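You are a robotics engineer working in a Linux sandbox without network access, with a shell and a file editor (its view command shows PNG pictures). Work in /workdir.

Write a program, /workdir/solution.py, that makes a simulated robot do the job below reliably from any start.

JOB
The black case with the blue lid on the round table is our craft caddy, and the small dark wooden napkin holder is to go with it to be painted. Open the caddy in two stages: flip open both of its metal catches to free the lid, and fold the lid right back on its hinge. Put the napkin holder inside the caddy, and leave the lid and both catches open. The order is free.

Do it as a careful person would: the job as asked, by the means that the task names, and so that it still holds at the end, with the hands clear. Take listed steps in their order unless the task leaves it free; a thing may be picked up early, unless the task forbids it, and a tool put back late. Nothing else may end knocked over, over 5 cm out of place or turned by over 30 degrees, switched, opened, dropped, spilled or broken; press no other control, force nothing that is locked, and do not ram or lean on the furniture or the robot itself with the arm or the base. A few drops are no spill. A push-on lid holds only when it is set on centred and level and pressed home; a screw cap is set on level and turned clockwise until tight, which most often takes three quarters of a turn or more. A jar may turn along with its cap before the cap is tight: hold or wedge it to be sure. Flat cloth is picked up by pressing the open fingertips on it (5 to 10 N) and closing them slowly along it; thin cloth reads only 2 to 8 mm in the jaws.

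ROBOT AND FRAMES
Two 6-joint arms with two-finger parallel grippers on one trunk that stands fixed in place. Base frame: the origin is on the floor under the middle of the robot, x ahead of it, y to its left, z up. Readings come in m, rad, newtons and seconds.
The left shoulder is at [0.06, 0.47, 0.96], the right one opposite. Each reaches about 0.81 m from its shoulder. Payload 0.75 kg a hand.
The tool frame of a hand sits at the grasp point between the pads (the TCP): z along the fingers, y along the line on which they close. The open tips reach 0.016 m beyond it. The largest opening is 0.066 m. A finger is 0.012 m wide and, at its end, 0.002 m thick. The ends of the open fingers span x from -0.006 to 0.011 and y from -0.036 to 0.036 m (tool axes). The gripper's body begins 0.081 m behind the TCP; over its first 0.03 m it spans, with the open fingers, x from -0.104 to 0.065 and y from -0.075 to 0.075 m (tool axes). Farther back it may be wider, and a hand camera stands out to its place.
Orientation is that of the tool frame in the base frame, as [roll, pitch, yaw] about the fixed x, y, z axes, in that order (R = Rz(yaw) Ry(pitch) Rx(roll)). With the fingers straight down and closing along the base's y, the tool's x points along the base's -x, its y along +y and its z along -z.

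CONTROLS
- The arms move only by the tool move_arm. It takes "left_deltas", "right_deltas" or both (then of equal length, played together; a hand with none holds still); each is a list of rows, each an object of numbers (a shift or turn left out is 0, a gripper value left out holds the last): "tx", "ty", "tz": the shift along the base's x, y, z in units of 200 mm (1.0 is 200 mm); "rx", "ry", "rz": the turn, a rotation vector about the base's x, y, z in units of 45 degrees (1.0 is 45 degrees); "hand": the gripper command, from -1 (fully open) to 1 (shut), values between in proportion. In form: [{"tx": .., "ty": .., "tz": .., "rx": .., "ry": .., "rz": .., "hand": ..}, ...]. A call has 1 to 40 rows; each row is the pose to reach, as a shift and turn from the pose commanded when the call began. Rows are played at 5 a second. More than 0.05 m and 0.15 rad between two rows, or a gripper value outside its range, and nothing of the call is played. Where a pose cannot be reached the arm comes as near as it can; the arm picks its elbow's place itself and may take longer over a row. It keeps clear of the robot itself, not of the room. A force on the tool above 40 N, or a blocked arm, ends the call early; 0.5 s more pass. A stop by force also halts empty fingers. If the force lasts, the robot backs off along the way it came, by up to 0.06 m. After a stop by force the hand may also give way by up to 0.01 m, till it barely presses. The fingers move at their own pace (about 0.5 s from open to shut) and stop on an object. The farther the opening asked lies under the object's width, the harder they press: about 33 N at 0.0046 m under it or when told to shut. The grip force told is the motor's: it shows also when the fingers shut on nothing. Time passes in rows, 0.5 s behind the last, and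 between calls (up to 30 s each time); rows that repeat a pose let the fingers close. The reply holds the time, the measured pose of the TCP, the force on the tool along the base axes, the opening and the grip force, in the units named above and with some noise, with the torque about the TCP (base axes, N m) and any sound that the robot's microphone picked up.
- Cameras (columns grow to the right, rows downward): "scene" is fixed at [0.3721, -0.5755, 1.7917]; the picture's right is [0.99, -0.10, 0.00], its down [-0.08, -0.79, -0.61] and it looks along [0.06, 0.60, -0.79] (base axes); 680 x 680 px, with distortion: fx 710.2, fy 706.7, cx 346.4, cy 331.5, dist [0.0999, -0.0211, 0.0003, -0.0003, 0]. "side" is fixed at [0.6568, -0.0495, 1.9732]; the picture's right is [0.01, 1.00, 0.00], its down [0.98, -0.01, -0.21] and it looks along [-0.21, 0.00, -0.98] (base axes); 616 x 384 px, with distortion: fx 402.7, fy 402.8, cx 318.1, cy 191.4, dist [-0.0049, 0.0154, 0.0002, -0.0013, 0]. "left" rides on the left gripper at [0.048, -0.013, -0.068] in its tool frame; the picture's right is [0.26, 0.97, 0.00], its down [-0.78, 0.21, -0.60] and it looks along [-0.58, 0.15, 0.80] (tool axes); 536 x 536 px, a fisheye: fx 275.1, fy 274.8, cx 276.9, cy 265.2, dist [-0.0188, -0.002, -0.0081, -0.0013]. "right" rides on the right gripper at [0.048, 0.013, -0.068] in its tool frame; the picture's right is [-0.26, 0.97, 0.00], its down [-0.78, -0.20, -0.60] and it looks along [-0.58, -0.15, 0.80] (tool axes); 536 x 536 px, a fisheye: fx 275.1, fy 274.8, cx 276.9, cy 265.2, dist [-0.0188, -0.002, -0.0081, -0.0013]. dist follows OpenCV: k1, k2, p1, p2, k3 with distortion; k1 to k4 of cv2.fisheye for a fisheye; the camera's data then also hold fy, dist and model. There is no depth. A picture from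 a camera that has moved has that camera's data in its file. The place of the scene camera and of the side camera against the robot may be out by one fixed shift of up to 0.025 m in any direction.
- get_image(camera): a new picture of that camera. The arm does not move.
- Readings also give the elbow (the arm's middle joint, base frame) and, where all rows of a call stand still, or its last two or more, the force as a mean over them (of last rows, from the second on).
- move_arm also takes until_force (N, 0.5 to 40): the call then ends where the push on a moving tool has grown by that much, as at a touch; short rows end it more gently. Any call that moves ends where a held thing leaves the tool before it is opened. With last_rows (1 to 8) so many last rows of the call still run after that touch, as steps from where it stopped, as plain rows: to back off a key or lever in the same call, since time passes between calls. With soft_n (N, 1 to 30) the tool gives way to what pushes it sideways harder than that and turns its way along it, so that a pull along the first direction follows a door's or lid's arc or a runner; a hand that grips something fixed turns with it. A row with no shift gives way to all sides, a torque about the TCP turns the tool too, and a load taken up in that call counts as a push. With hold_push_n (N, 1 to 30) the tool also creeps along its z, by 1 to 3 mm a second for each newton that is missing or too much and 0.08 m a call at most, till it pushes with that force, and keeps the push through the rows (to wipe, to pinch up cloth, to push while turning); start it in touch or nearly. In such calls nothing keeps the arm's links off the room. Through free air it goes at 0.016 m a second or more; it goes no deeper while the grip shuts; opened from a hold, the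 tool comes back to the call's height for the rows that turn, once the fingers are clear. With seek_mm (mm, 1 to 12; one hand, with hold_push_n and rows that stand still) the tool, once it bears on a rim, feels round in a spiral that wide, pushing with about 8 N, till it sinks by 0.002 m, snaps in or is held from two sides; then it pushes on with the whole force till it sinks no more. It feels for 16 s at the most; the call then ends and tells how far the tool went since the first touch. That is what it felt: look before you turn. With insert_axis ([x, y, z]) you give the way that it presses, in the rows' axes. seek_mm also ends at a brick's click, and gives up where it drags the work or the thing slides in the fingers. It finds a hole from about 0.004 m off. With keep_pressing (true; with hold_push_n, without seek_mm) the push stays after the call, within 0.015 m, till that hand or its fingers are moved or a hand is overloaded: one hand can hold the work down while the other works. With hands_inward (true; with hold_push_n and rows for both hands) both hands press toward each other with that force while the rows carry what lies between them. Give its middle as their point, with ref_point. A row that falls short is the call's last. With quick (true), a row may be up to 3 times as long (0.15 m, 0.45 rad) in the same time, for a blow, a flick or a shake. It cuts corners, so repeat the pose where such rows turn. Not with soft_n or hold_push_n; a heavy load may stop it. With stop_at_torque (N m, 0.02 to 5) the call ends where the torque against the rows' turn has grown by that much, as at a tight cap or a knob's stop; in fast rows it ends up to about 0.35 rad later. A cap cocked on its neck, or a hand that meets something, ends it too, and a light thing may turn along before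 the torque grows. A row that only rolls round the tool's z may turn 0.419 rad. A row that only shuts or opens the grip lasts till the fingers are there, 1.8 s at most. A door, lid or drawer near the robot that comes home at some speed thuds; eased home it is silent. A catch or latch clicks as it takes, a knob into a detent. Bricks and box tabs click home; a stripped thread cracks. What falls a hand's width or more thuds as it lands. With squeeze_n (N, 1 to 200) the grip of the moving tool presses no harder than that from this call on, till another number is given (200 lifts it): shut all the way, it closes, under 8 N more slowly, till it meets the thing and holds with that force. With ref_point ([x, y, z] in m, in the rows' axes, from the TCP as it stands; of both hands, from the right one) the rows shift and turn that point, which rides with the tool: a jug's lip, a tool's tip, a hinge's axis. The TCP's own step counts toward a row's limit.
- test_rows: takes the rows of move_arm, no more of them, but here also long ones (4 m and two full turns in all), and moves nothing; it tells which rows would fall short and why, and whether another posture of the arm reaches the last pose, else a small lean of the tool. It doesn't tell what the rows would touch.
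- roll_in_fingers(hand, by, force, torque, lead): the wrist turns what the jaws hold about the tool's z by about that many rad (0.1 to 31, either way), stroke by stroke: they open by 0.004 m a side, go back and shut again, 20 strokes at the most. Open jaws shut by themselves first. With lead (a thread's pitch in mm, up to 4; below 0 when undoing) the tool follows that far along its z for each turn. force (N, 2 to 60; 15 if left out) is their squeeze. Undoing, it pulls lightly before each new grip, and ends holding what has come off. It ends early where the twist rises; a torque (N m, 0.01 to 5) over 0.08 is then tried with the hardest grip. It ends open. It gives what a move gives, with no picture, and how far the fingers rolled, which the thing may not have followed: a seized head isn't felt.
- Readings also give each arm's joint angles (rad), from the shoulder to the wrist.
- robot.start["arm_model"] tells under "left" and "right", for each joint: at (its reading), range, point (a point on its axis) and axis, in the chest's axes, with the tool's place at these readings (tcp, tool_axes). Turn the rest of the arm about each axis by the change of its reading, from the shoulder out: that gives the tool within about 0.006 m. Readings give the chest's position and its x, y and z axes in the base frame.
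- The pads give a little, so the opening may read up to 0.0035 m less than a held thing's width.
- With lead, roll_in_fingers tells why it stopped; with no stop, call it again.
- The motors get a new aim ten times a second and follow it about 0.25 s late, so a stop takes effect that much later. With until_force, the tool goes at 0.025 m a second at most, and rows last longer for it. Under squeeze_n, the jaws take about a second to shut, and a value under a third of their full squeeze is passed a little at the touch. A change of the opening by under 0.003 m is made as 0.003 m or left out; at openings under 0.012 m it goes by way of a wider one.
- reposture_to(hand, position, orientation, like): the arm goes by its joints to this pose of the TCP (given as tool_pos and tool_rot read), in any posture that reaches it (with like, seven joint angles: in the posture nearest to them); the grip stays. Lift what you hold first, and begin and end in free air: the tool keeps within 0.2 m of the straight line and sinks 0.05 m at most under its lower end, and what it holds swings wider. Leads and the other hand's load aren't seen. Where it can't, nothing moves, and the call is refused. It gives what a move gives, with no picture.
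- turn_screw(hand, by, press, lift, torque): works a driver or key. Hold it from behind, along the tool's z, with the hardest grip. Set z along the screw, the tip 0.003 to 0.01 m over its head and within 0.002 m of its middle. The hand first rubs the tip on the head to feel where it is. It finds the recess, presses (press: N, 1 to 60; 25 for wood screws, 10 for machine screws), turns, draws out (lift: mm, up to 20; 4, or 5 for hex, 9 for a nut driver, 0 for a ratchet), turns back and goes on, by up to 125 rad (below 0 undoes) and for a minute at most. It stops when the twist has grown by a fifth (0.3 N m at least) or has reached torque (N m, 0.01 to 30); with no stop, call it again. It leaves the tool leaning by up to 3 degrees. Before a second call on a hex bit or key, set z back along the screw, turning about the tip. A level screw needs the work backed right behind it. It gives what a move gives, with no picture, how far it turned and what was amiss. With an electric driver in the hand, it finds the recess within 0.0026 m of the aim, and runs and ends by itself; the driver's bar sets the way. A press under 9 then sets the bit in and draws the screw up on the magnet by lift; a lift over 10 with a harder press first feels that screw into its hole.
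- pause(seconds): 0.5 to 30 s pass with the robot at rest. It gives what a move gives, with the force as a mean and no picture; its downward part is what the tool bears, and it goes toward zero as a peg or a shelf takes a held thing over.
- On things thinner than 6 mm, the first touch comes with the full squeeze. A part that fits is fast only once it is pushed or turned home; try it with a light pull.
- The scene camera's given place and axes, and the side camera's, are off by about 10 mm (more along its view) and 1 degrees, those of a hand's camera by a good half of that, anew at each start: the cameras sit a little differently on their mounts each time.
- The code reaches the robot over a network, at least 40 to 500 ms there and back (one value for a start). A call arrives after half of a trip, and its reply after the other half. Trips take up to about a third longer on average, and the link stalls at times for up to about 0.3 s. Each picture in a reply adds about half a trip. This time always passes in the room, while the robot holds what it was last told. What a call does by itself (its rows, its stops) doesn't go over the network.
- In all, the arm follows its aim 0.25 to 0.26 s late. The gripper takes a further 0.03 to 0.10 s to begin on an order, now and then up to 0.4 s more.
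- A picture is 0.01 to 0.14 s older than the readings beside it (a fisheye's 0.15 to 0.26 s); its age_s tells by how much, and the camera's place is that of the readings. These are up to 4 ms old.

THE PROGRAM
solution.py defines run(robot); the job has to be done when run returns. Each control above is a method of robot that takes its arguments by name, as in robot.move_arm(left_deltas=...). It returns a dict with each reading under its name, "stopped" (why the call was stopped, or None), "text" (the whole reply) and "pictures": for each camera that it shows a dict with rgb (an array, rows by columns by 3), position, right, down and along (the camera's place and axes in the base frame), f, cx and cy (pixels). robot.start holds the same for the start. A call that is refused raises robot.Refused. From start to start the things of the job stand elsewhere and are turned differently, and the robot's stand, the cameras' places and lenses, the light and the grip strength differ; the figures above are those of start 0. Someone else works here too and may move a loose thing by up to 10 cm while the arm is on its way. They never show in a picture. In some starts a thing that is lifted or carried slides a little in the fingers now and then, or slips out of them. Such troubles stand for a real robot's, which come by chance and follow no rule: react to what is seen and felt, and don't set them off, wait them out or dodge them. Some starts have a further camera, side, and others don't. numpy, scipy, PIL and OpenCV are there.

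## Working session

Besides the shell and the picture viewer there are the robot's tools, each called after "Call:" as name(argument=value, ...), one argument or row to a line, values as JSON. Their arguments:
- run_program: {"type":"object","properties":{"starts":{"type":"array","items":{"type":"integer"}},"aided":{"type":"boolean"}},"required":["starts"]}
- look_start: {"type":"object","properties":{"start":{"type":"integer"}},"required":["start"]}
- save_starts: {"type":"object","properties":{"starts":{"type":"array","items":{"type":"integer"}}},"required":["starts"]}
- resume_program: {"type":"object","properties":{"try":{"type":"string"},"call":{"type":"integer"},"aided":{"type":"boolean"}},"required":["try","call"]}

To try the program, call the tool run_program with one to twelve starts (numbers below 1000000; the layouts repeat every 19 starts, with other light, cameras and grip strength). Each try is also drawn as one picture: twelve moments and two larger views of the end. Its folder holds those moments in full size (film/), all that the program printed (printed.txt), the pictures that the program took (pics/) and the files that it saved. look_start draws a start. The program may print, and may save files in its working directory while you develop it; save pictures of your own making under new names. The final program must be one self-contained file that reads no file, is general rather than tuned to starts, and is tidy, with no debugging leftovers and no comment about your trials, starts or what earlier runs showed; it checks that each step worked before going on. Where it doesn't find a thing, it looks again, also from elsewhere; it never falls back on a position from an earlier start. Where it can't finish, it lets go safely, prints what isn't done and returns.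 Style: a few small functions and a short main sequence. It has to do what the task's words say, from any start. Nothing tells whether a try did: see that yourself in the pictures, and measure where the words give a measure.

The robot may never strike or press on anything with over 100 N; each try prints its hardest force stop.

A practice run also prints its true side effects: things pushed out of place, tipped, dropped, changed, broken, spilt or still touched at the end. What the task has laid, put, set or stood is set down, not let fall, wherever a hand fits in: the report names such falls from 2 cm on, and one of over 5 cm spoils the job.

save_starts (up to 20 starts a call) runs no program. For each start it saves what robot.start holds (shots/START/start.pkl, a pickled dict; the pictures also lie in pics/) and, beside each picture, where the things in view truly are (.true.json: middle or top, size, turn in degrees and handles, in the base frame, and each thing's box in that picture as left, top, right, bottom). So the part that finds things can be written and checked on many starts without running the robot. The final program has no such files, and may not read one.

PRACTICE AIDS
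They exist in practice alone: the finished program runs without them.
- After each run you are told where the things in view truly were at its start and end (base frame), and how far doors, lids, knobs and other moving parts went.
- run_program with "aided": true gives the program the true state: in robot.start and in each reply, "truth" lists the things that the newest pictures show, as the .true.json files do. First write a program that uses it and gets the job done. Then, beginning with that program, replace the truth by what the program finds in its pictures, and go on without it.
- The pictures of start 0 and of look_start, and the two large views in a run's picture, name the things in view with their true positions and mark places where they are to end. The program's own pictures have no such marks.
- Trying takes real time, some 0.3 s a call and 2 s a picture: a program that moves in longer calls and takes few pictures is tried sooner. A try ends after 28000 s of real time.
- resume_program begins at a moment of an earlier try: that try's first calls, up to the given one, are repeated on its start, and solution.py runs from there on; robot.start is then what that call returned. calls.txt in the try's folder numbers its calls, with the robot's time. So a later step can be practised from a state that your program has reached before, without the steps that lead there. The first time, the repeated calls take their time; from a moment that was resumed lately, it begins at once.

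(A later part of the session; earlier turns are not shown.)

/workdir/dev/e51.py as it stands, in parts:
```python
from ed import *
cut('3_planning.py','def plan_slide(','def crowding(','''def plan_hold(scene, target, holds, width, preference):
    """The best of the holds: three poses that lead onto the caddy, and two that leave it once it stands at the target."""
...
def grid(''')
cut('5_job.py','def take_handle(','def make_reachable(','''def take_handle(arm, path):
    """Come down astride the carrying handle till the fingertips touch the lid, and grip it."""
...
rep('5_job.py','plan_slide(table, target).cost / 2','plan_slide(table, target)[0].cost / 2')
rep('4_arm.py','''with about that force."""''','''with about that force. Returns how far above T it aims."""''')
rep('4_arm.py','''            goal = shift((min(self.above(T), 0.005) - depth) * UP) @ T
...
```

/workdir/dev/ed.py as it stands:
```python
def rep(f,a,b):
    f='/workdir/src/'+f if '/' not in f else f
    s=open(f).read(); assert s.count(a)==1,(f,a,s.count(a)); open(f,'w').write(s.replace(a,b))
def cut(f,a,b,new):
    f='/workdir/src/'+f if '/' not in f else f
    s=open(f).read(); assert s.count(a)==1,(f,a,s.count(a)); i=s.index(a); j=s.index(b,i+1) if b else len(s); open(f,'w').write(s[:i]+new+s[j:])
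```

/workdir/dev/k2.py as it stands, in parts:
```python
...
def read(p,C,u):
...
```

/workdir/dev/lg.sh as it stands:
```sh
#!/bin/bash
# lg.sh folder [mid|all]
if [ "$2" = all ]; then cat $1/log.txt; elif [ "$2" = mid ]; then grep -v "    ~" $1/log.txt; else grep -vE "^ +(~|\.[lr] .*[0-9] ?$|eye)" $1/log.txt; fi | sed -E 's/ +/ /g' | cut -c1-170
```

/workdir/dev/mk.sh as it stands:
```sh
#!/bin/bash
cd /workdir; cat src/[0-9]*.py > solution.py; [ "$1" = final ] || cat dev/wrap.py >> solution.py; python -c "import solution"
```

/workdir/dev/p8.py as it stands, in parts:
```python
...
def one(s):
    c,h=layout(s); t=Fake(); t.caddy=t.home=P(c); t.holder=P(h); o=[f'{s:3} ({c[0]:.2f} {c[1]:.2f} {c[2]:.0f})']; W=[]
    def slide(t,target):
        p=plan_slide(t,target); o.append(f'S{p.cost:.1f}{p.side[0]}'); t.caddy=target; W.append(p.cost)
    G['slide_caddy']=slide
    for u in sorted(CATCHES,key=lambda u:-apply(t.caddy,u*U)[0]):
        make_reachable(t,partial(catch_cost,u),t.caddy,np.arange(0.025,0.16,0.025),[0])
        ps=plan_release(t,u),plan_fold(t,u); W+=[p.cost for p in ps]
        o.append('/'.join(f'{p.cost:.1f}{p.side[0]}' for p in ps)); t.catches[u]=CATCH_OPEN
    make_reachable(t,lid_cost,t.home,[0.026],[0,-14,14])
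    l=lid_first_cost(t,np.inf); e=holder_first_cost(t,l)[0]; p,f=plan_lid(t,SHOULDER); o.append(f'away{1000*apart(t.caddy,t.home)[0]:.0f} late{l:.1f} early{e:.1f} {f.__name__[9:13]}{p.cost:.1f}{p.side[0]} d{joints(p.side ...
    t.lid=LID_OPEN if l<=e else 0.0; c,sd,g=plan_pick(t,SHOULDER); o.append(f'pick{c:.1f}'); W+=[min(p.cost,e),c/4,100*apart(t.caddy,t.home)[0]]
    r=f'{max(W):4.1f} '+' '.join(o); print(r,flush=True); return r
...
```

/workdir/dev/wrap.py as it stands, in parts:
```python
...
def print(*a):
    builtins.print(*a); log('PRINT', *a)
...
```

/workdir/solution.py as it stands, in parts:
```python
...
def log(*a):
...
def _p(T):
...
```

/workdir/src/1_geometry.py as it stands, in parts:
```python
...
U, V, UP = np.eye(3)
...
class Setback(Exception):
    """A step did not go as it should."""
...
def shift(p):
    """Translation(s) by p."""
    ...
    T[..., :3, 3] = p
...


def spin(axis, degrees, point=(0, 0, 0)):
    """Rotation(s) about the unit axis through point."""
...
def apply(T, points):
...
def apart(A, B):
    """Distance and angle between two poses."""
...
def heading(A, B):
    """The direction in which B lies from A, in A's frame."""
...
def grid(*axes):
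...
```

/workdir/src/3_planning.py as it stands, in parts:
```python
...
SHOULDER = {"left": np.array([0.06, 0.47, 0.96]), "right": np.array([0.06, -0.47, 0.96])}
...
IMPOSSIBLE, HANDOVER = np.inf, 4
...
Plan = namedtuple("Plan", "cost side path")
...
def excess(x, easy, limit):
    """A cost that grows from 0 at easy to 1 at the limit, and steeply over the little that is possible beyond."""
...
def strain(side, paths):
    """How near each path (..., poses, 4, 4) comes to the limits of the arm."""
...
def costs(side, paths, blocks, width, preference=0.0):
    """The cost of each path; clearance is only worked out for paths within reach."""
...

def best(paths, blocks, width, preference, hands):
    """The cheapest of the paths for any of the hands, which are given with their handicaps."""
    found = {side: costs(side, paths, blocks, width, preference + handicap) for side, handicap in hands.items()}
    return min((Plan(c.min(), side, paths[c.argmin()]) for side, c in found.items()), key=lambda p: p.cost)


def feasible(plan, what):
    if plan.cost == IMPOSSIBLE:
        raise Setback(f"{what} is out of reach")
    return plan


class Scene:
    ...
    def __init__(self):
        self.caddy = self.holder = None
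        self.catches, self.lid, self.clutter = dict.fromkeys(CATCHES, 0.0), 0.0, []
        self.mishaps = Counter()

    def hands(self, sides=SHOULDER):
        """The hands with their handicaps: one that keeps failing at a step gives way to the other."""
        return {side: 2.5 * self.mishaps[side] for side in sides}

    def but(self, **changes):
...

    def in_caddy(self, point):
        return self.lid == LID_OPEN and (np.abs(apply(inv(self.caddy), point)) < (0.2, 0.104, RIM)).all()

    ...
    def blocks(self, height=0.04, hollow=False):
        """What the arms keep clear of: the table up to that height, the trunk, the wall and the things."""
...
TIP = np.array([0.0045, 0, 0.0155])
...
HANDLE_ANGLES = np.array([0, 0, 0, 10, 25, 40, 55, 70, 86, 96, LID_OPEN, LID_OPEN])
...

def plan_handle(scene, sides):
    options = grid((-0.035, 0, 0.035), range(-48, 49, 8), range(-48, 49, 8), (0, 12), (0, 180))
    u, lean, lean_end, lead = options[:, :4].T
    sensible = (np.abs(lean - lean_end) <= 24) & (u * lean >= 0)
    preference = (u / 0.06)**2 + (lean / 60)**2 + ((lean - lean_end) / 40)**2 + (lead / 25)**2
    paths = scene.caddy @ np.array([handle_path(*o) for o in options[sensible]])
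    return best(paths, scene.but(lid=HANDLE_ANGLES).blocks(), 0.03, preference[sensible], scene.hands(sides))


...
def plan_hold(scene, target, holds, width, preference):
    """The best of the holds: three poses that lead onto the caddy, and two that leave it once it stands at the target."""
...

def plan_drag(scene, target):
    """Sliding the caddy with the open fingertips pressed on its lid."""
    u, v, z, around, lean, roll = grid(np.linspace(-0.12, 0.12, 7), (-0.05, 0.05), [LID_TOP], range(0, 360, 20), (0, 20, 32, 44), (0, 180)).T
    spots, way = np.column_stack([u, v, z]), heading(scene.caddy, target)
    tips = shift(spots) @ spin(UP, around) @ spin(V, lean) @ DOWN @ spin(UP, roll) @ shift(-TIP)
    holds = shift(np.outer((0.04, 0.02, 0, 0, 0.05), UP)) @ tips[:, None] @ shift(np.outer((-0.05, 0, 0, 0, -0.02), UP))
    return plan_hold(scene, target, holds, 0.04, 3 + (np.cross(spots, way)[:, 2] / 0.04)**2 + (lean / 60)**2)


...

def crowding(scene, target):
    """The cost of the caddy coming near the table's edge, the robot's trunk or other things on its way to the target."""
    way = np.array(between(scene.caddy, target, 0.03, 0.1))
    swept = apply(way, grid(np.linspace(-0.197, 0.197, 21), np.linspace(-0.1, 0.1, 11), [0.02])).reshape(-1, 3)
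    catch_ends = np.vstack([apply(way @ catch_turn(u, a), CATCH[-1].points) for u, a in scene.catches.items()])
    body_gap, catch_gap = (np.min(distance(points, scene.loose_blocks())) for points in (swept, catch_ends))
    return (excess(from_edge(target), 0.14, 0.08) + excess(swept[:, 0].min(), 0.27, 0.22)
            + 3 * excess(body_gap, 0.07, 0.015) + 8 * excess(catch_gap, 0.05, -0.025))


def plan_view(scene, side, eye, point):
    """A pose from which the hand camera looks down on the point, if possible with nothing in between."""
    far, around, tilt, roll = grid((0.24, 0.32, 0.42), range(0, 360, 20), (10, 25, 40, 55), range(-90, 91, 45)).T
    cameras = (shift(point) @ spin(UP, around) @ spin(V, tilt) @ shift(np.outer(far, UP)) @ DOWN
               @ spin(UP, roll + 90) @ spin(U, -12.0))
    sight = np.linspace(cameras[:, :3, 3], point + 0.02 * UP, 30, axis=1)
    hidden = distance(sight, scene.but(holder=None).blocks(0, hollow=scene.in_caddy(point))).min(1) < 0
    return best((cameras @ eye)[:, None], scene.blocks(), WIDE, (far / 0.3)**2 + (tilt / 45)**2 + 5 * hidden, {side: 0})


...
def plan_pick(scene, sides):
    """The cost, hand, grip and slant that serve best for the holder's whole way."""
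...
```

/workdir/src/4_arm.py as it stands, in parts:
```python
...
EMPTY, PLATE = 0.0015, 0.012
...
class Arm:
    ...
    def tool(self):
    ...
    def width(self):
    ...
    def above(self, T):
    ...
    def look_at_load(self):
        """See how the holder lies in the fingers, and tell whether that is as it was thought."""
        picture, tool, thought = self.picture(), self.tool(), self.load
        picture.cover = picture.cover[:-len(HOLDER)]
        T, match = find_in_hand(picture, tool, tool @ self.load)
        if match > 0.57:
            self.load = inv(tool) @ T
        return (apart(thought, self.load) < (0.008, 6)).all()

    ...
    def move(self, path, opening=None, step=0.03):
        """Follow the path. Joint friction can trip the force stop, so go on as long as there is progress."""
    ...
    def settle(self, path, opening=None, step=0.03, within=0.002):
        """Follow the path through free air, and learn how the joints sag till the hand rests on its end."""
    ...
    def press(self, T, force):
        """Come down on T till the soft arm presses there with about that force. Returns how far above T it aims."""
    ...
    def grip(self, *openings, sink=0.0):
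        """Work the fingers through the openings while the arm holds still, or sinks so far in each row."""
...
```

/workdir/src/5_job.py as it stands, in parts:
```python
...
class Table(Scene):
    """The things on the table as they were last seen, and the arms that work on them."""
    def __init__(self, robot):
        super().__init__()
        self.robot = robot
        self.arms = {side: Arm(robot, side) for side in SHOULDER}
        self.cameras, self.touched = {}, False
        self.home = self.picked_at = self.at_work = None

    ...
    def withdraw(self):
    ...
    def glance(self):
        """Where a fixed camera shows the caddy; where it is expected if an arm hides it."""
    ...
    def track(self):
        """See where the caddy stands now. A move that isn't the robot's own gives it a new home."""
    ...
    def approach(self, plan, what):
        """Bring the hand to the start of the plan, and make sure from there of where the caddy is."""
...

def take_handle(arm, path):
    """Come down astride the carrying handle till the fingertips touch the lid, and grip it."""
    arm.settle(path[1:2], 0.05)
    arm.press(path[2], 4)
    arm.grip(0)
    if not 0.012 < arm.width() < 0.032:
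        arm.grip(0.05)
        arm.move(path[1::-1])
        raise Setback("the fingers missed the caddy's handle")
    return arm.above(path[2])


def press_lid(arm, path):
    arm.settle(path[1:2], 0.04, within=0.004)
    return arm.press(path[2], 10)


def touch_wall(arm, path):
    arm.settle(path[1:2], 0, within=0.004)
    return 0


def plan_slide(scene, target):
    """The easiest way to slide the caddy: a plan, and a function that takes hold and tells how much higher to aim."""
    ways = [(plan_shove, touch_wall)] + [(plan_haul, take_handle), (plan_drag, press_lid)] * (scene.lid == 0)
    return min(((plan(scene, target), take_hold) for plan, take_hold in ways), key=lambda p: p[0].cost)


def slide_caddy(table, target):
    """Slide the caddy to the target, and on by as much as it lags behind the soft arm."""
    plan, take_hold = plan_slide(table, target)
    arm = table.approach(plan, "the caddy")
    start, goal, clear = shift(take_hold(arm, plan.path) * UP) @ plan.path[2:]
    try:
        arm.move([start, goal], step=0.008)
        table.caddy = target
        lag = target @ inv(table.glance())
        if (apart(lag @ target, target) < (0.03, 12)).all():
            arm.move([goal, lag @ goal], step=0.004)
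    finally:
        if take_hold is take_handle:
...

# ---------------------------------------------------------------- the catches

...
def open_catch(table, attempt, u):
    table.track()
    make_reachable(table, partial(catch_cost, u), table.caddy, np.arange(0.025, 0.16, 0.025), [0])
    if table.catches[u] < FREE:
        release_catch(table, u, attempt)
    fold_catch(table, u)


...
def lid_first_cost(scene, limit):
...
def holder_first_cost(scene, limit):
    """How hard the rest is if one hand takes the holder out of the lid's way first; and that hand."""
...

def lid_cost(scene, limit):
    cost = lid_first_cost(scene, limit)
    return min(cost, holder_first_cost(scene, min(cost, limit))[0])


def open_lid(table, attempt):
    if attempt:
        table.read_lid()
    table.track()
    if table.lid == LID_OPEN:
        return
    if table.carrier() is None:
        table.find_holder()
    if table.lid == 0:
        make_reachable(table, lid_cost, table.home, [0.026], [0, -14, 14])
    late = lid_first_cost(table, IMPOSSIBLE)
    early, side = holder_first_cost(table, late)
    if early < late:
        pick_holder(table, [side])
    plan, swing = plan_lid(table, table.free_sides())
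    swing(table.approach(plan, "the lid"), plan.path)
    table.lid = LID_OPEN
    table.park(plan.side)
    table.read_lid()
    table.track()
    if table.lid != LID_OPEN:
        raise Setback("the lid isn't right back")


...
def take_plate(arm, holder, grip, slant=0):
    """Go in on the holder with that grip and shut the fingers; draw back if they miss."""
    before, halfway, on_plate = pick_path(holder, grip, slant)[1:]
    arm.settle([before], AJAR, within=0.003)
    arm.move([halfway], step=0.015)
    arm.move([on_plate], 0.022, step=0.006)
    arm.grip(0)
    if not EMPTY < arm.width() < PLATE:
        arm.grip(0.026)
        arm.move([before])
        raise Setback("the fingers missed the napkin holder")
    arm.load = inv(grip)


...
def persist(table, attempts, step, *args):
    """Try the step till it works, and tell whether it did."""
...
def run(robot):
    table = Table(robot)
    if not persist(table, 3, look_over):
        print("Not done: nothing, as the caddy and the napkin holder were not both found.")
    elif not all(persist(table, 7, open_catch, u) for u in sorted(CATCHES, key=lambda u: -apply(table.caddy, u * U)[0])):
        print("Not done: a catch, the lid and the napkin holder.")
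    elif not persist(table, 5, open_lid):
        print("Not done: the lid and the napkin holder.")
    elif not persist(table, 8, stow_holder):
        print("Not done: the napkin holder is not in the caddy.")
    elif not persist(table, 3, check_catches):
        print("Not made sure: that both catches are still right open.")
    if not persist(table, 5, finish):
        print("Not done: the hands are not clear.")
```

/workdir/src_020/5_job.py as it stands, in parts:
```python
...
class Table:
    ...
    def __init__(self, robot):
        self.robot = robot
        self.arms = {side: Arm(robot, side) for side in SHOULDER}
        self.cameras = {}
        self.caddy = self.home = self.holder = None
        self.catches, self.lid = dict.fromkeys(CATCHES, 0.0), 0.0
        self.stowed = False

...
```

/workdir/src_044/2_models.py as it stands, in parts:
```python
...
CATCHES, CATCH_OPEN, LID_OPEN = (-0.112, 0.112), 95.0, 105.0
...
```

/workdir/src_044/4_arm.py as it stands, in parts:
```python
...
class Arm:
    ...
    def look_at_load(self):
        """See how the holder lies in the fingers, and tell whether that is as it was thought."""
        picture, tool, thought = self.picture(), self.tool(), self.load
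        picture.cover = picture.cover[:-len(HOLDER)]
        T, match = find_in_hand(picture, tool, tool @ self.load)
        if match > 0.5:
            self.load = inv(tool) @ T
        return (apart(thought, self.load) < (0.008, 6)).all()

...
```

```bash
cd /workdir/dev; cp ../src_044/4_arm.py ../src/4_arm.py; cat > e52.py <<'E'
from ed import *
rep('4_arm.py','if match > 0.5:','if match > 0.57:')
cut('3_planning.py','def plan_drag(','def crowding(','''def wall_holds(spot, way, options):
    """Holds with the fingertips on that spot of the caddy's side, for options of yaw (from that way), pitch and roll."""
    yaw, pitch, roll = options.T
    tips = (shift(spot) @ spin(UP, yaw + np.degrees(np.arctan2(way[1], way[0])))
            @ spin(V, 90 + pitch) @ spin(UP, roll) @ shift(-TIP))
    return shift(np.outer((0.06, 0, 0, 0, 0), UP)) @ tips[:, None] @ shift(np.outer((-0.06, -0.025, 0, 0, -0.05), UP))


def plan_tug(scene, target):
    """Sliding the caddy by the lid's lip, pinched from above and below."""
    options = grid(range(-40, 41, 10), (4, 10, 16), (90, 270))
    askew = np.degrees(np.arccos(abs(heading(scene.caddy, target) @ V))) + 2 * apart(scene.caddy, target)[1]
    preference = 3 + 2 * excess(askew, 10, 35) + ((options[:, :2] / (35, 14))**2).sum(1)
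    return plan_hold(scene, target, wall_holds((0, -0.102, 0.13), V, options), 0.022, preference)


def plan_shove(scene, target):
    """Sliding the caddy with the shut fingertips against the side that faces away from the target."""
    way = heading(scene.caddy, target)
    shares = np.abs(way) / (0.197, 0.101, 1)
    options = grid(range(-60, 61, 15), range(15, 61, 15), (0, 90, 180, 270))
    askew = np.degrees(np.arccos(abs(way[shares.argmax()])))
    preference = 2 * excess(askew, 10, 30) + ((options[:, :2] / (50, 60))**2).sum(1)
    return plan_hold(scene, target, wall_holds(0.08 * UP - way / shares.max(), way, options), 0, preference)


''')
rep('3_planning.py','def plan_view(','''def plan_return(scene):
    """The cost of shoving the open caddy toward its home, and where to: straight there, or along one of its axes."""
    astray = apply(inv(scene.caddy), scene.home[:3, 3])
    targets = scene.caddy @ shift(astray * [(1, 1, 0), (1, 0.5, 0), (0.5, 1, 0), (1, 0, 0), (0, 1, 0)])
    cost = [plan_shove(scene, T).cost + crowding(scene, T) + (apart(T, scene.home)[0] / 0.015)**2 for T in targets]
    return min(cost), targets[np.argmin(cost)]


def plan_view(''')
rep('3_planning.py','self.caddy = self.holder = None','self.caddy = self.home = self.holder = None')
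rep('3_planning.py','''    def in_caddy(self''','''    def astray(self):
        return (apart(self.caddy, self.home) > (0.035, 22)).any()

    def in_caddy(self''')
rep('5_job.py','self.home = self.picked_at = self.at_work = None','self.picked_at = self.at_work = None')
cut('5_job.py','def take_handle(','# ---------------------------------------------------------------- the catches','''def take_handle(arm, path):
    """Come down astride the carrying handle till the fingertips touch the lid, and grip it."""
    arm.settle(path[1:2], 0.05)
    arm.press(path[2], 4)
    arm.clasp(PLATE, 0.032, path[1::-1], "the caddy's handle")


def take_lip(arm, path):
    arm.settle(path[1:2], 0.022)
    arm.move(path[2:3], step=0.006)
    arm.clasp(EMPTY, PLATE, path[1::-1], "the lid's lip")


def face_wall(arm, path):
    arm.settle(path[1:2], 0, within=0.004)
    arm.move(path[2:3], step=0.008)


def plan_slide(scene, target):
    """The easiest way to slide the caddy: a plan, and the function that takes hold."""
    ways = [(plan_haul, take_handle), (plan_tug, take_lip)] if scene.lid == 0 else [(plan_shove, face_wall)]
    return min(((plan(scene, target), take_hold) for plan, take_hold in ways), key=lambda p: p[0].cost)


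def slide_caddy(table, target):
    """Slide the caddy to the target, and on by as much as it lags behind the soft arm."""
    plan, take_hold = plan_slide(table, target)
    arm = table.approach(plan, "the caddy")
    take_hold(arm, plan.path)
    goal = shift(arm.above(plan.path[2]) * UP) @ plan.path[3]
    try:
        arm.move([goal], step=0.008)
        table.caddy = target
        lag = target @ inv(table.glance())
        if (apart(lag @ target, target) < (0.03, 12)).all():
            arm.move([lag @ goal], step=0.004)
    finally:
        if arm.width() > EMPTY:
            arm.grip(arm.width() + 0.028)
    arm.move([arm.tool() @ inv(plan.path[3]) @ plan.path[4]])
    table.track()
    if apart(table.caddy, target)[0] > 0.025:
        raise Setback("the caddy didn't come along")


def places_round(centre, radii, turns=(0,)):
    """Places for the caddy at the centre, and nearer to the robot."""
    ways = [0 * U] + [apply(spin(UP, angle), radius * U) for radius in radii for angle in range(100, 261, 20)]
    return [shift(way) @ centre @ spin(UP, turn) for turn in turns for way in ways]


def make_reachable(table, cost_in, places):
    """Slide the caddy to one of the places if that makes the coming work much easier."""
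    least, choice = cost_in(table, IMPOSSIBLE) - 3, None
    if least < 4:
        return
    for target in places:
        cost = (apart(target, table.home) / (0.03, 10)).sum() + crowding(table, target)
        if cost < least:
            cost += plan_slide(table, target)[0].cost / 2
        if cost < least:
            cost += cost_in(table.but(caddy=target), least - cost)
        if cost < least:
            least, choice = cost, target
    if choice is not None:
        slide_caddy(table, choice)


def return_caddy(table, attempt):
    table.track()
    if table.astray():
        slide_caddy(table, plan_return(table.but(holder=None))[1])
    if table.astray():
        raise Setback("the caddy isn't back in its place")


''')
rep('5_job.py','make_reachable(table, partial(catch_cost, u), table.caddy, np.arange(0.025, 0.16, 0.025), [0])','make_reachable(table, partial(catch_cost, u), places_round(table.caddy, np.arange(0.025, 0.16, 0.025)))')
rep('5_job.py','make_reachable(table, lid_cost, table.home, [0.026], [0, -14, 14])','''places = places_round(table.home, [0.026], (0, -14, 14)) + places_round(table.home, (0.06, 0.1))
        make_reachable(table, lid_cost, places)''')
cut('5_job.py','def lid_cost(','def open_lid(','''def lid_cost(scene, limit):
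    """How hard the rest of the job is with the caddy standing there, if that is under the limit."""
    back = 5.5 + plan_return(scene.but(lid=LID_OPEN, holder=None))[0] / 2 if scene.astray() else 0
    if back >= limit:
        return back
    cost = lid_first_cost(scene, limit - back)
    return back + min(cost, holder_first_cost(scene, min(cost, limit - back))[0])


''')
cut('5_job.py','''    arm.grip(0)
    if not EMPTY < arm.width() < PLATE:''','    arm.load = inv(grip)','''    arm.clasp(EMPTY, PLATE, [before], "the napkin holder")
''')
rep('5_job.py','''    elif not persist(table, 3, check_catches):
        print("Not made sure: that both catches are still right open.")
''','''    elif not persist(table, 3, check_catches):
        print("Not made sure: that both catches are still right open.")
    elif not persist(table, 5, return_caddy):
        print("Not done: the caddy is not back in its place.")
''')
s=open('/workdir/src/4_arm.py').read()
s+='''
    def clasp(self, thinnest, thickest, way_back, what):
        """Shut the fingers on something of about that thickness; open them and draw back if they miss it."""
        opening = self.opening
        self.grip(0)
        if not thinnest < self.width() < thickest:
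            self.grip(opening + 0.004)
            self.move(way_back)
            raise Setback(f"the fingers missed {what}")
'''
open('/workdir/src/4_arm.py','w').write(s)
f='/workdir/dev/p8.py'
rep(f,"p=plan_slide(t,target); o.append(f'S{p.cost:.1f}{p.side[0]}')","p,k=plan_slide(t,target); o.append(f'{k.__name__[5].upper()}{p.cost:.1f}{p.side[0]}{1000*apart(t.caddy,target)[0]:.0f}')")
rep(f,"t.caddy,np.arange(0.025,0.16,0.025),[0])","places_round(t.caddy,np.arange(0.025,0.16,0.025)))")
rep(f,"t.home,[0.026],[0,-14,14])","places_round(t.home,[0.026],[0,-14,14])+places_round(t.home,(0.06,0.1)))")
rep(f,"c,sd,g=plan_pick(t,SHOULDER); o.append(f'pick{c:.1f}'); W+=[min(p.cost,e),c/4,100*apart(t.caddy,t.home)[0]]","c,sd,g,sl=plan_pick(t,SHOULDER); b=plan_return(t.but(lid=LID_OPEN,holder=None))[0] if t.astray() else 0; o.append(f'pick{c:.1f}/{sl} back{b:.1f}'); W+=[min(p.cost,e),c/4,b]")
E
./py e52.py; cd ..; dev/mk.sh; cd dev;  time timeout 560 ./py p8.py 122 135 139 162 100 104 105 131 148 153 154 140 117 17 5 2
```

```text
 4.7 135 (0.58 -0.19 -6) H0.6r75 1.6r/0.6r 0.0r/0.2r H0.6r75 away0 late5.4 early9.4 fing0.8r d0.515 pick18.6/28 back0.0
 5.3 122 (0.61 -0.27 -5) H0.5r100 1.6r/0.6r 0.0r/0.2r H0.5r100 away0 late6.4 early10.4 fing1.1r d0.553 pick21.2/28 back0.0
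 5.9 162 (0.50 -0.21 -60) 0.8r/0.2r 0.8r/0.2r away0 late10.3 early14.3 fing5.9r d0.506 pick17.4/28 back0.0
 5.8 100 (0.59 -0.07 -69) 5.8r/0.6r 4.5l/1.0l L4.8r26 away26 late6.1 early6.6 fing2.6r d0.576 pick14.0/0 back0.0
 4.8 139 (0.61 -0.21 -12) H0.9r100 1.4r/0.5r 0.0r/0.2r H0.9r100 away0 late5.6 early9.1 fing0.9r d0.535 pick19.0/28 back0.0
 3.6 105 (0.63 -0.09 -66) L3.6r150 1.5r/0.2r 1.2r/0.2r away150 late4.8 early6.6 fing2.6r d0.502 pick8.7/0 back1.1
 5.1 104 (0.62 -0.08 -77) 5.1r/0.7r L4.8r100 1.2l/0.5l away100 late3.0 earlyinf fing2.0r d0.566 pick3.9/0 back4.6
 3.5 131 (0.63 -0.07 -62) L3.5r150 1.6r/0.2r 1.4r/0.2r away150 late6.6 early7.4 fing3.4r d0.529 pick12.6/0 back0.8
 3.4 148 (0.59 -0.09 -40) L3.2r100 1.5r/0.3r 1.7r/0.2r away100 late5.0 early5.6 fing1.6r d0.525 pick13.7/0 back0.7
 inf 153 (0.64 -0.09 -172) infl/infl 5.5r/2.9l away0 late6.8 early10.8 hand2.7r d0.577 pick16.7/0 back0.0
 3.4 140 (0.60 -0.06 -47) L3.4r125 1.5r/0.3r 1.9r/0.2r away125 late5.9 early6.8 fing2.8r d0.512 pick12.6/0 back1.1
 inf 154 (0.63 -0.13 -195) infl/infl H2.5r125 1.4l/0.5l H2.3r125 away0 late4.0 earlyinf hand1.5r d0.555 pick9.7/0 back0.0
 6.3  17 (0.59 0.02 -172) H4.9l150 2.1l/0.6l 0.2l/0.2l away150 late3.3 earlyinf hand3.2r d0.578 pick0.5/0 back6.3
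 2.0   5 (0.52 0.06 -176) H1.2l75 2.0l/0.6l 0.2l/0.2l H0.9l66 away26 late1.9 earlyinf fing1.1l d0.540 pick3.4/0 back0.0
 5.6 117 (0.63 -0.24 -68) 4.1r/0.5r 4.1r/0.5r L5.6r26 away26 late4.6 early5.9 fing1.9r d0.549 pick11.1/0 back0.0
 3.4   2 (0.50 -0.01 -159) H1.0r50 3.4l/0.6l 1.9r/0.2l away50 late2.2 earlyinf hand1.0r d0.545 pick4.6/0 back1.6
real	7m37.998s
user	14m23.879s
sys	0m7.118s
```

```bash
cd /workdir/dev; cat > e53.py <<'E'
from ed import *
cut('3_planning.py','def best(','def feasible(','''def best(paths, blocks, width, preference, hands):
    """The cheapest of the paths for any of the hands. They are given with their mishaps, each of which makes a hand dearer."""
    plans = []
    for side, mishaps in hands.items():
        cost = (1 + mishaps) * costs(side, paths, blocks, width, preference) + 1.5 * mishaps
        plans.append(Plan(cost.min(), side, paths[cost.argmin()]))
    return min(plans, key=lambda p: p.cost)


''')
rep('3_planning.py','''        """The hands with their handicaps: one that keeps failing at a step gives way to the other."""
        return {side: 2.5 * self.mishaps[side] for side in sides}''','''        return {side: self.mishaps[side] for side in sides}''')
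rep('3_planning.py','''    return best(paths, scene.but(lid=HANDLE_ANGLES).blocks(), 0.03, preference[sensible], scene.hands(sides))''','''    plan = best(paths, scene.but(lid=HANDLE_ANGLES).blocks(), 0.03, preference[sensible], scene.hands(sides))
    return plan._replace(cost=plan.cost + strain(plan.side, plan.path))''')
rep('3_planning.py','''def plan_handle(scene, sides):
''','''def plan_handle(scene, sides):
    """With a firm grip the arm works against the hinge as well, so its strain counts twice."""
''')
rep('5_job.py','np.arange(0.025, 0.16, 0.025)','np.arange(0.025, 0.21, 0.025)')
rep('/workdir/dev/p8.py','np.arange(0.025,0.16,0.025)','np.arange(0.025,0.21,0.025)')
E
./py e53.py; cd ..; dev/mk.sh; cat > dev/x_tug.py <<'E'

def _run(robot):
    global plan_haul, plan_slide
    table = Table(robot)
    persist(table, 3, look_over)
    def go(table, attempt, target):
        log('TARGET', _p(target), 'from', _p(table.caddy)); table.track(); slide_caddy(table, target)
    for prefer in (160, 250):
        opts = []
        for a in range(120, 281, 10):
            T = shift(apply(spin(UP, float(a)), 0.1 * U)) @ table.caddy
            opts.append((crowding(table, T) + plan_tug(table, T).cost + plan_shove(table.but(caddy=T), table.caddy).cost + abs(a - prefer) / 10, a, T))
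        c, a, T = min(opts, key=lambda o: o[0]); back = table.caddy
        log('TUG', a, c)
        plan_slide = lambda s, t: (plan_tug(s, t), take_lip)
        persist(table, 1, go, T)
        plan_slide = lambda s, t: (plan_shove(s, t), face_wall)
        log('SHOVE', heading(table.caddy, back))
        persist(table, 1, go, shift((back - table.caddy)[:3, 3]) @ table.caddy)
    table.withdraw()
E
cat dev/x_tug.py >> solution.py
```

```text
(no output)
```

Call:
run_program(
  starts=[6,8,15],
  aided=true,
)

```text
start 6: the program ran to its end; ended at 104 s after 64 calls; force stops 0; side effects: none; picture: runs/045_start6/film.png
truly, at the start (base frame, m): left catch of the tool box middle [0.491, -0.206, 0.987], turned to -0.0 degrees (shut 0.0, open 95.0); right catch of the tool box middle [0.66, -0.353, 0.987], turned to -0.0 degrees (shut 0.0, open 95.0); tool box lid middle [0.648, -0.196, 0.997], turned to -0.0 degrees (shut 0.0, open 105.0); napkin holder middle [0.544, 0.286, 0.867], turned 60.0 degrees; tool box middle [0.649, -0.195, 0.891], turned -41.0 degrees; blue reel of thread middle [0.55, -0.484, 0.85], turned 90.0 degrees
truly, at the end (base frame, m): left catch of the tool box middle [0.494, -0.206, 0.987], turned to -0.0 degrees (shut 0.0, open 95.0); right catch of the tool box middle [0.668, -0.347, 0.987], turned to -0.0 degrees (shut 0.0, open 95.0); tool box lid middle [0.65, -0.19, 0.997], turned to -0.0 degrees (shut 0.0, open 105.0); napkin holder middle [0.544, 0.286, 0.867], turned 60.0 degrees; tool box middle [0.651, -0.19, 0.891], turned -39.0 degrees
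truly, parts that move: left catch of the tool box turns from 0 (shut) to 95 (open) degrees: -0 at the start, -0 to -0 on the way, -0 at the end; right catch of the tool box turns from 0 (shut) to 95 (open) degrees: -0 at the start, -0 to -0 on the way, -0 at the end; tool box lid turns from 0 (shut) to 105 (open) degrees: -0 at the start, -0 to -0 on the way, -0 at the end

start 8: the program ran to its end; ended at 108 s after 65 calls; force stops 0; side effects: none; picture: runs/045_start8/film.png
truly, at the start (base frame, m): left catch of the tool box middle [0.588, 0.008, 0.987], turned to -0.0 degrees (shut 0.0, open 95.0); right catch of the tool box middle [0.492, -0.195, 0.987], turned to -0.0 degrees (shut 0.0, open 95.0); tool box lid middle [0.64, -0.141, 0.997], turned to -0.0 degrees (shut 0.0, open 105.0); napkin holder middle [0.617, 0.196, 0.867], turned -10.0 degrees; tool box middle [0.641, -0.141, 0.891], turned -115.0 degrees; blue reel of thread middle [0.55, -0.471, 0.85], turned 90.0 degrees
truly, at the end (base frame, m): left catch of the tool box middle [0.587, 0.002, 0.987], turned to -0.0 degrees (shut 0.0, open 95.0); right catch of the tool box middle [0.491, -0.2, 0.987], turned to -0.0 degrees (shut 0.0, open 95.0); tool box lid middle [0.639, -0.146, 0.997], turned to -0.0 degrees (shut 0.0, open 105.0); napkin holder middle [0.617, 0.196, 0.867], turned -10.0 degrees; tool box middle [0.64, -0.146, 0.891], turned -115.0 degrees
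truly, parts that move: left catch of the tool box turns from 0 (shut) to 95 (open) degrees: -0 at the start, -0 to -0 on the way, -0 at the end; right catch of the tool box turns from 0 (shut) to 95 (open) degrees: -0 at the start, -0 to -0 on the way, -0 at the end; tool box lid turns from 0 (shut) to 105 (open) degrees: -0 at the start, -0 to -0 on the way, -0 at the end

start 15: the program ran to its end; ended at 113 s after 66 calls; force stops 0; side effects: none; picture: runs/045_start15/film.png
truly, at the start (base frame, m): left catch of the tool box middle [0.52, -0.121, 0.987], turned to -0.0 degrees (shut 0.0, open 95.0); right catch of the tool box middle [0.533, -0.345, 0.987], turned to -0.0 degrees (shut 0.0, open 95.0); tool box lid middle [0.637, -0.226, 0.997], turned to -0.0 degrees (shut 0.0, open 105.0); napkin holder middle [0.423, 0.143, 0.867], turned 110.0 degrees; tool box middle [0.638, -0.226, 0.891], turned -87.0 degrees; blue reel of thread middle [0.5, -0.564, 0.85], turned 90.0 degrees; table window left curtain middle [0.603, 0.716, 1.288], slid to 0.0 (shut 0.0, open 0.2)
truly, at the end (base frame, m): left catch of the tool box middle [0.54, -0.111, 0.987], turned to -0.0 degrees (shut 0.0, open 95.0); right catch of the tool box middle [0.518, -0.334, 0.987], turned to -0.0 degrees (shut 0.0, open 95.0); tool box lid middle [0.639, -0.233, 0.997], turned to -0.0 degrees (shut 0.0, open 105.0); napkin holder middle [0.423, 0.143, 0.867], turned 110.0 degrees; tool box middle [0.64, -0.233, 0.891], turned -96.0 degrees; table window left curtain middle [0.603, 0.716, 1.288], slid to 0.0 (shut 0.0, open 0.2)
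truly, parts that move: left catch of the tool box turns from 0 (shut) to 95 (open) degrees: -0 at the start, -0 to -0 on the way, -0 at the end; right catch of the tool box turns from 0 (shut) to 95 (open) degrees: -0 at the start, -0 to -0 on the way, -0 at the end; tool box lid turns from 0 (shut) to 105 (open) degrees: -0 at the start, -0 to 0.1 on the way, -0 at the end; table window left curtain slides from 0 (shut) to 200 (open) mm: 0 at the start, 0 to 0 on the way, 0 at the end
```

```bash
cd /workdir; for s in 6 8 15; do echo "--$s"; dev/lg.sh runs/045_start$s mid | sed 's/nap\[.*//; s/TRUE -0 -0 -0//' | grep -E "TUG|SHOVE|plan|register|w[3-9]\.[0-9] |PRINT|track|TARGET" | awk '!/track/ || prev !~ /TARGET/ {print} {prev=$0}' | cut -c1-75; done
```

```text
--6
 register r #9 m0.94 new[-2 25 -9][-3.7 -0. 1.1] z[ 0.2 0.2 0.2 -2.3 1.1 -1
TUG 210 9.624127339476024
TARGET (0.560,-0.253,-41) from (0.647,-0.203,-41)
 plan the caddy right cost 3.3 z [ 0. 1. -0.07] d0.383
 register r #14 m0.79 new[-6 4 -1][-0.7 0.7 0.7] z[ 0.7 -0. 0.6 -2.9 0.7 -0
 .r #18 n3 tip[ 1 -103 130] F[-15 -4 4] w8.0 d0.387 
 .r #19 n14 tip[ -34 -194 130] F[19 3 -8] w8.0 d0.303 
 .r #21 n4 tip[ -3 -106 130] F[ 1 6 -5] w8.0 d0.304 
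 track m0.87 (0.562,-0.253,-43) away 99  too[0.564, -0.246, 0.891]-43.0/0 
SHOVE [0.3 1. 0. ]
TARGET (0.647,-0.203,-43) from (0.562,-0.253,-43)
 plan the caddy right cost 0.5 z [ 0.02 0.97 -0.26] d0.360
 register r #29 m0.73 new[2 0 0][-0.3 0.3 0.3] z[ 0.8 -0. 0.6 -3.1 0.7 -0.8
 track m0.84 (0.644,-0.195,-43) away 8  too[0.647, -0.188, 0.891]-43.0/0 
TUG 240 5.060668975427564
TARGET (0.594,-0.282,-43) from (0.644,-0.195,-43)
 plan the caddy right cost 3.2 z [ 0. 1. -0.07] d0.373
 register r #41 m0.75 new[-2 1 0][-0.3 0.1 0.1] z[ 0.8 -0.1 0.7 -3.1 0.6 -0
 .r #44 n3 tip[ 1 -103 130] F[-15 -6 4] w8.0 d0.376 
 .r #45 n14 tip[ 19 -196 130] F[16 4 -9] w8.0 d0.330 
 .r #47 n4 tip[ -2 -104 130] F[15 4 -8] w8.0 d0.325 
 track m0.86 (0.593,-0.278,-42) away 93  too[0.595, -0.271, 0.891]-42.0/0 
SHOVE [-0.2 1. 0. ]
TARGET (0.644,-0.195,-42) from (0.593,-0.278,-42)
 plan the caddy right cost 0.2 z [ 0.08 0.96 -0.26] d0.384
 register r #55 m0.82 new[1 0 0][-0.2 0.2 -0. ] z[ 0.7 -0.2 0.7 -3.2 0.6 -0
 track m0.85 (0.649,-0.197,-39) away 6  too[0.651, -0.19, 0.891]-39.0/0 
--8
 register r #9 m0.83 new[ 8 -23 -4][-0. 1.1 -0.9] z[-0.4 0.1 0.1 -0.2 0.6 0
TUG 160 3.225765306122449
TARGET (0.549,-0.110,-116) from (0.643,-0.144,-116)
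 plan the caddy right cost 3.2 z [-0.17 0.98 -0.07] d0.520
 register r #15 m0.78 new[ 3 4 -1][ 0.3 -0. 0.5] z[-0.3 0.3 0.1 -0.4 0.3 1.
 .r #18 n3 tip[ 1 -104 129] F[-11 -14 4] w8.1 d0.515 
 .r #19 n14 tip[ 13 -193 129] F[14 17 -5] w8.0 d0.503 
 .r #21 n7 tip[ 5 -104 130] F[ 0 -20 6] w8.0 d0.503 
 track m0.82 (0.549,-0.113,-116) away 99  too[0.547, -0.111, 0.891]-115.0/0
SHOVE [-0.1 1. 0. ]
TARGET (0.643,-0.144,-116) from (0.549,-0.113,-116)
 plan the caddy right cost 0.1 z [-0.13 0.96 -0.26] d0.516
 register r #29 m0.75 new[-2 0 0][ 0. -0.1 -0. ] z[-0.3 0.3 -0. -0.4 0.3 1.
 track m0.92 (0.642,-0.144,-116) away 0  too[0.641, -0.141, 0.891]-115.0/0 
TUG 170 11.50648072276032
TARGET (0.544,-0.127,-116) from (0.642,-0.144,-116)
 plan the caddy right cost 3.3 z [-0.17 0.98 -0.07] d0.519
 register r #41 m0.75 new[3 1 0][-0. 0.2 -0. ] z[-0.3 0.4 -0.1 -0.4 0.3 1.1
 .r #45 n3 tip[ 0 -104 129] F[-15 -19 4] w8.0 d0.515 
 .r #46 n14 tip[ 28 -192 130] F[13 17 -7] w8.0 d0.485 
 .r #48 n5 tip[ 2 -104 129] F[ 0 -19 5] w8.0 d0.489 
 track m0.83 (0.545,-0.128,-115) away 100  too[0.543, -0.125, 0.891]-115.0/
SHOVE [-0.3 1. 0. ]
TARGET (0.642,-0.144,-115) from (0.545,-0.128,-115)
 plan the caddy right cost 0.2 z [-0.26 0.93 -0.26] d0.471
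 register r #56 m0.71 new[-4 -2 -1][-0. -0.2 -0. ] z[-0.3 0.4 -0.1 -0.4 0.3
 track m0.91 (0.642,-0.149,-116) away 5  too[0.64, -0.146, 0.891]-115.0/0 
--15
 register r #9 m0.96 new[ 5 10 -7][-0.8 1.1 0.9] z[ 0.2 0.3 0.2 -0.2 0.9 -0
TUG 170 4.3066917029087115
TARGET (0.535,-0.207,-87) from (0.633,-0.224,-87)
 plan the caddy right cost 3.2 z [ 0. 1. -0.07] d0.347
 register r #15 m0.74 new[ 3 -1 5][ 0.1 -0.6 -0.9] z[-0.1 0.3 -0.1 -0. 1.4 
 .r #19 n3 tip[ 0 -102 129] F[-13 -5 3] w7.9 d0.345 
 .r #20 n14 tip[ -19 -196 129] F[ 12 8 -11] w7.9 d0.296 
 .r #22 n5 tip[ 0 -106 129] F[ 11 6 -10] w7.9 d0.290 
 track m0.90 (0.534,-0.210,-89) away 100  too[0.539, -0.213, 0.891]-88.0/0 
SHOVE [0.2 1. 0. ]
TARGET (0.633,-0.224,-89) from (0.534,-0.210,-89)
 plan the caddy right cost 0.1 z [ 0.16 0.95 -0.26] d0.396
 register r #30 m0.75 new[-1 0 0][-0.1 0.1 -0.5] z[-0.1 0.4 -0.3 0.1 1.5 -0
 track m0.91 (0.633,-0.223,-94) away 2  too[0.637, -0.224, 0.891]-94.0/0 
TUG 190 9.378382285813432
TARGET (0.534,-0.240,-94) from (0.633,-0.223,-94)
 plan the caddy right cost 3.1 z [ 0. 1. -0.07] d0.377
 register r #42 m0.73 new[1 1 0][ 0. 0.2 -0.2] z[-0.1 0.5 -0.4 0.2 1.6 -0.7
 .r #46 n3 tip[ 1 -103 129] F[-10 -8 2] w7.9 d0.372 
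 .r #47 n14 tip[ 23 -197 129] F[ 12 9 -10] w7.9 d0.299 
 .r #49 n3 tip[ 0 -105 129] F[12 9 -8] w7.9 d0.299 
 track m0.96 (0.534,-0.237,-93) away 100  too[0.538, -0.239, 0.891]-93.0/0 
SHOVE [-0.2 1. 0. ]
TARGET (0.633,-0.223,-93) from (0.534,-0.237,-93)
 plan the caddy right cost 0.2 z [ 0.07 0.96 -0.26] d0.372
 register r #57 m0.75 new[-1 0 0][ 0. 0.2 -0.3] z[-0.1 0.6 -0.5 0.3 1.6 -0.
 track m0.90 (0.635,-0.231,-96) away 7  too[0.64, -0.233, 0.891]-96.0/0 
```

```bash
cd /workdir/dev; cat > e54.py <<'E'
from ed import *
rep('3_planning.py','preference = 3 + 2 * excess(askew, 10, 35)','preference = 2 + 2 * excess(askew, 10, 35)')
E
./py e54.py; cd ..; dev/mk.sh; cat > dev/x_slant.py <<'E'

_ph = pick_holder
def pick_holder(table, sides):
    global SLANTS
    keep, SLANTS = SLANTS, np.array([28])
    if plan_pick(table, sides)[0] > 25: SLANTS = keep
    log('SLANTS', SLANTS)
    try: _ph(table, sides)
    finally: SLANTS = keep
E
cat dev/x_slant.py >> solution.py
```

```text
(no output)
```

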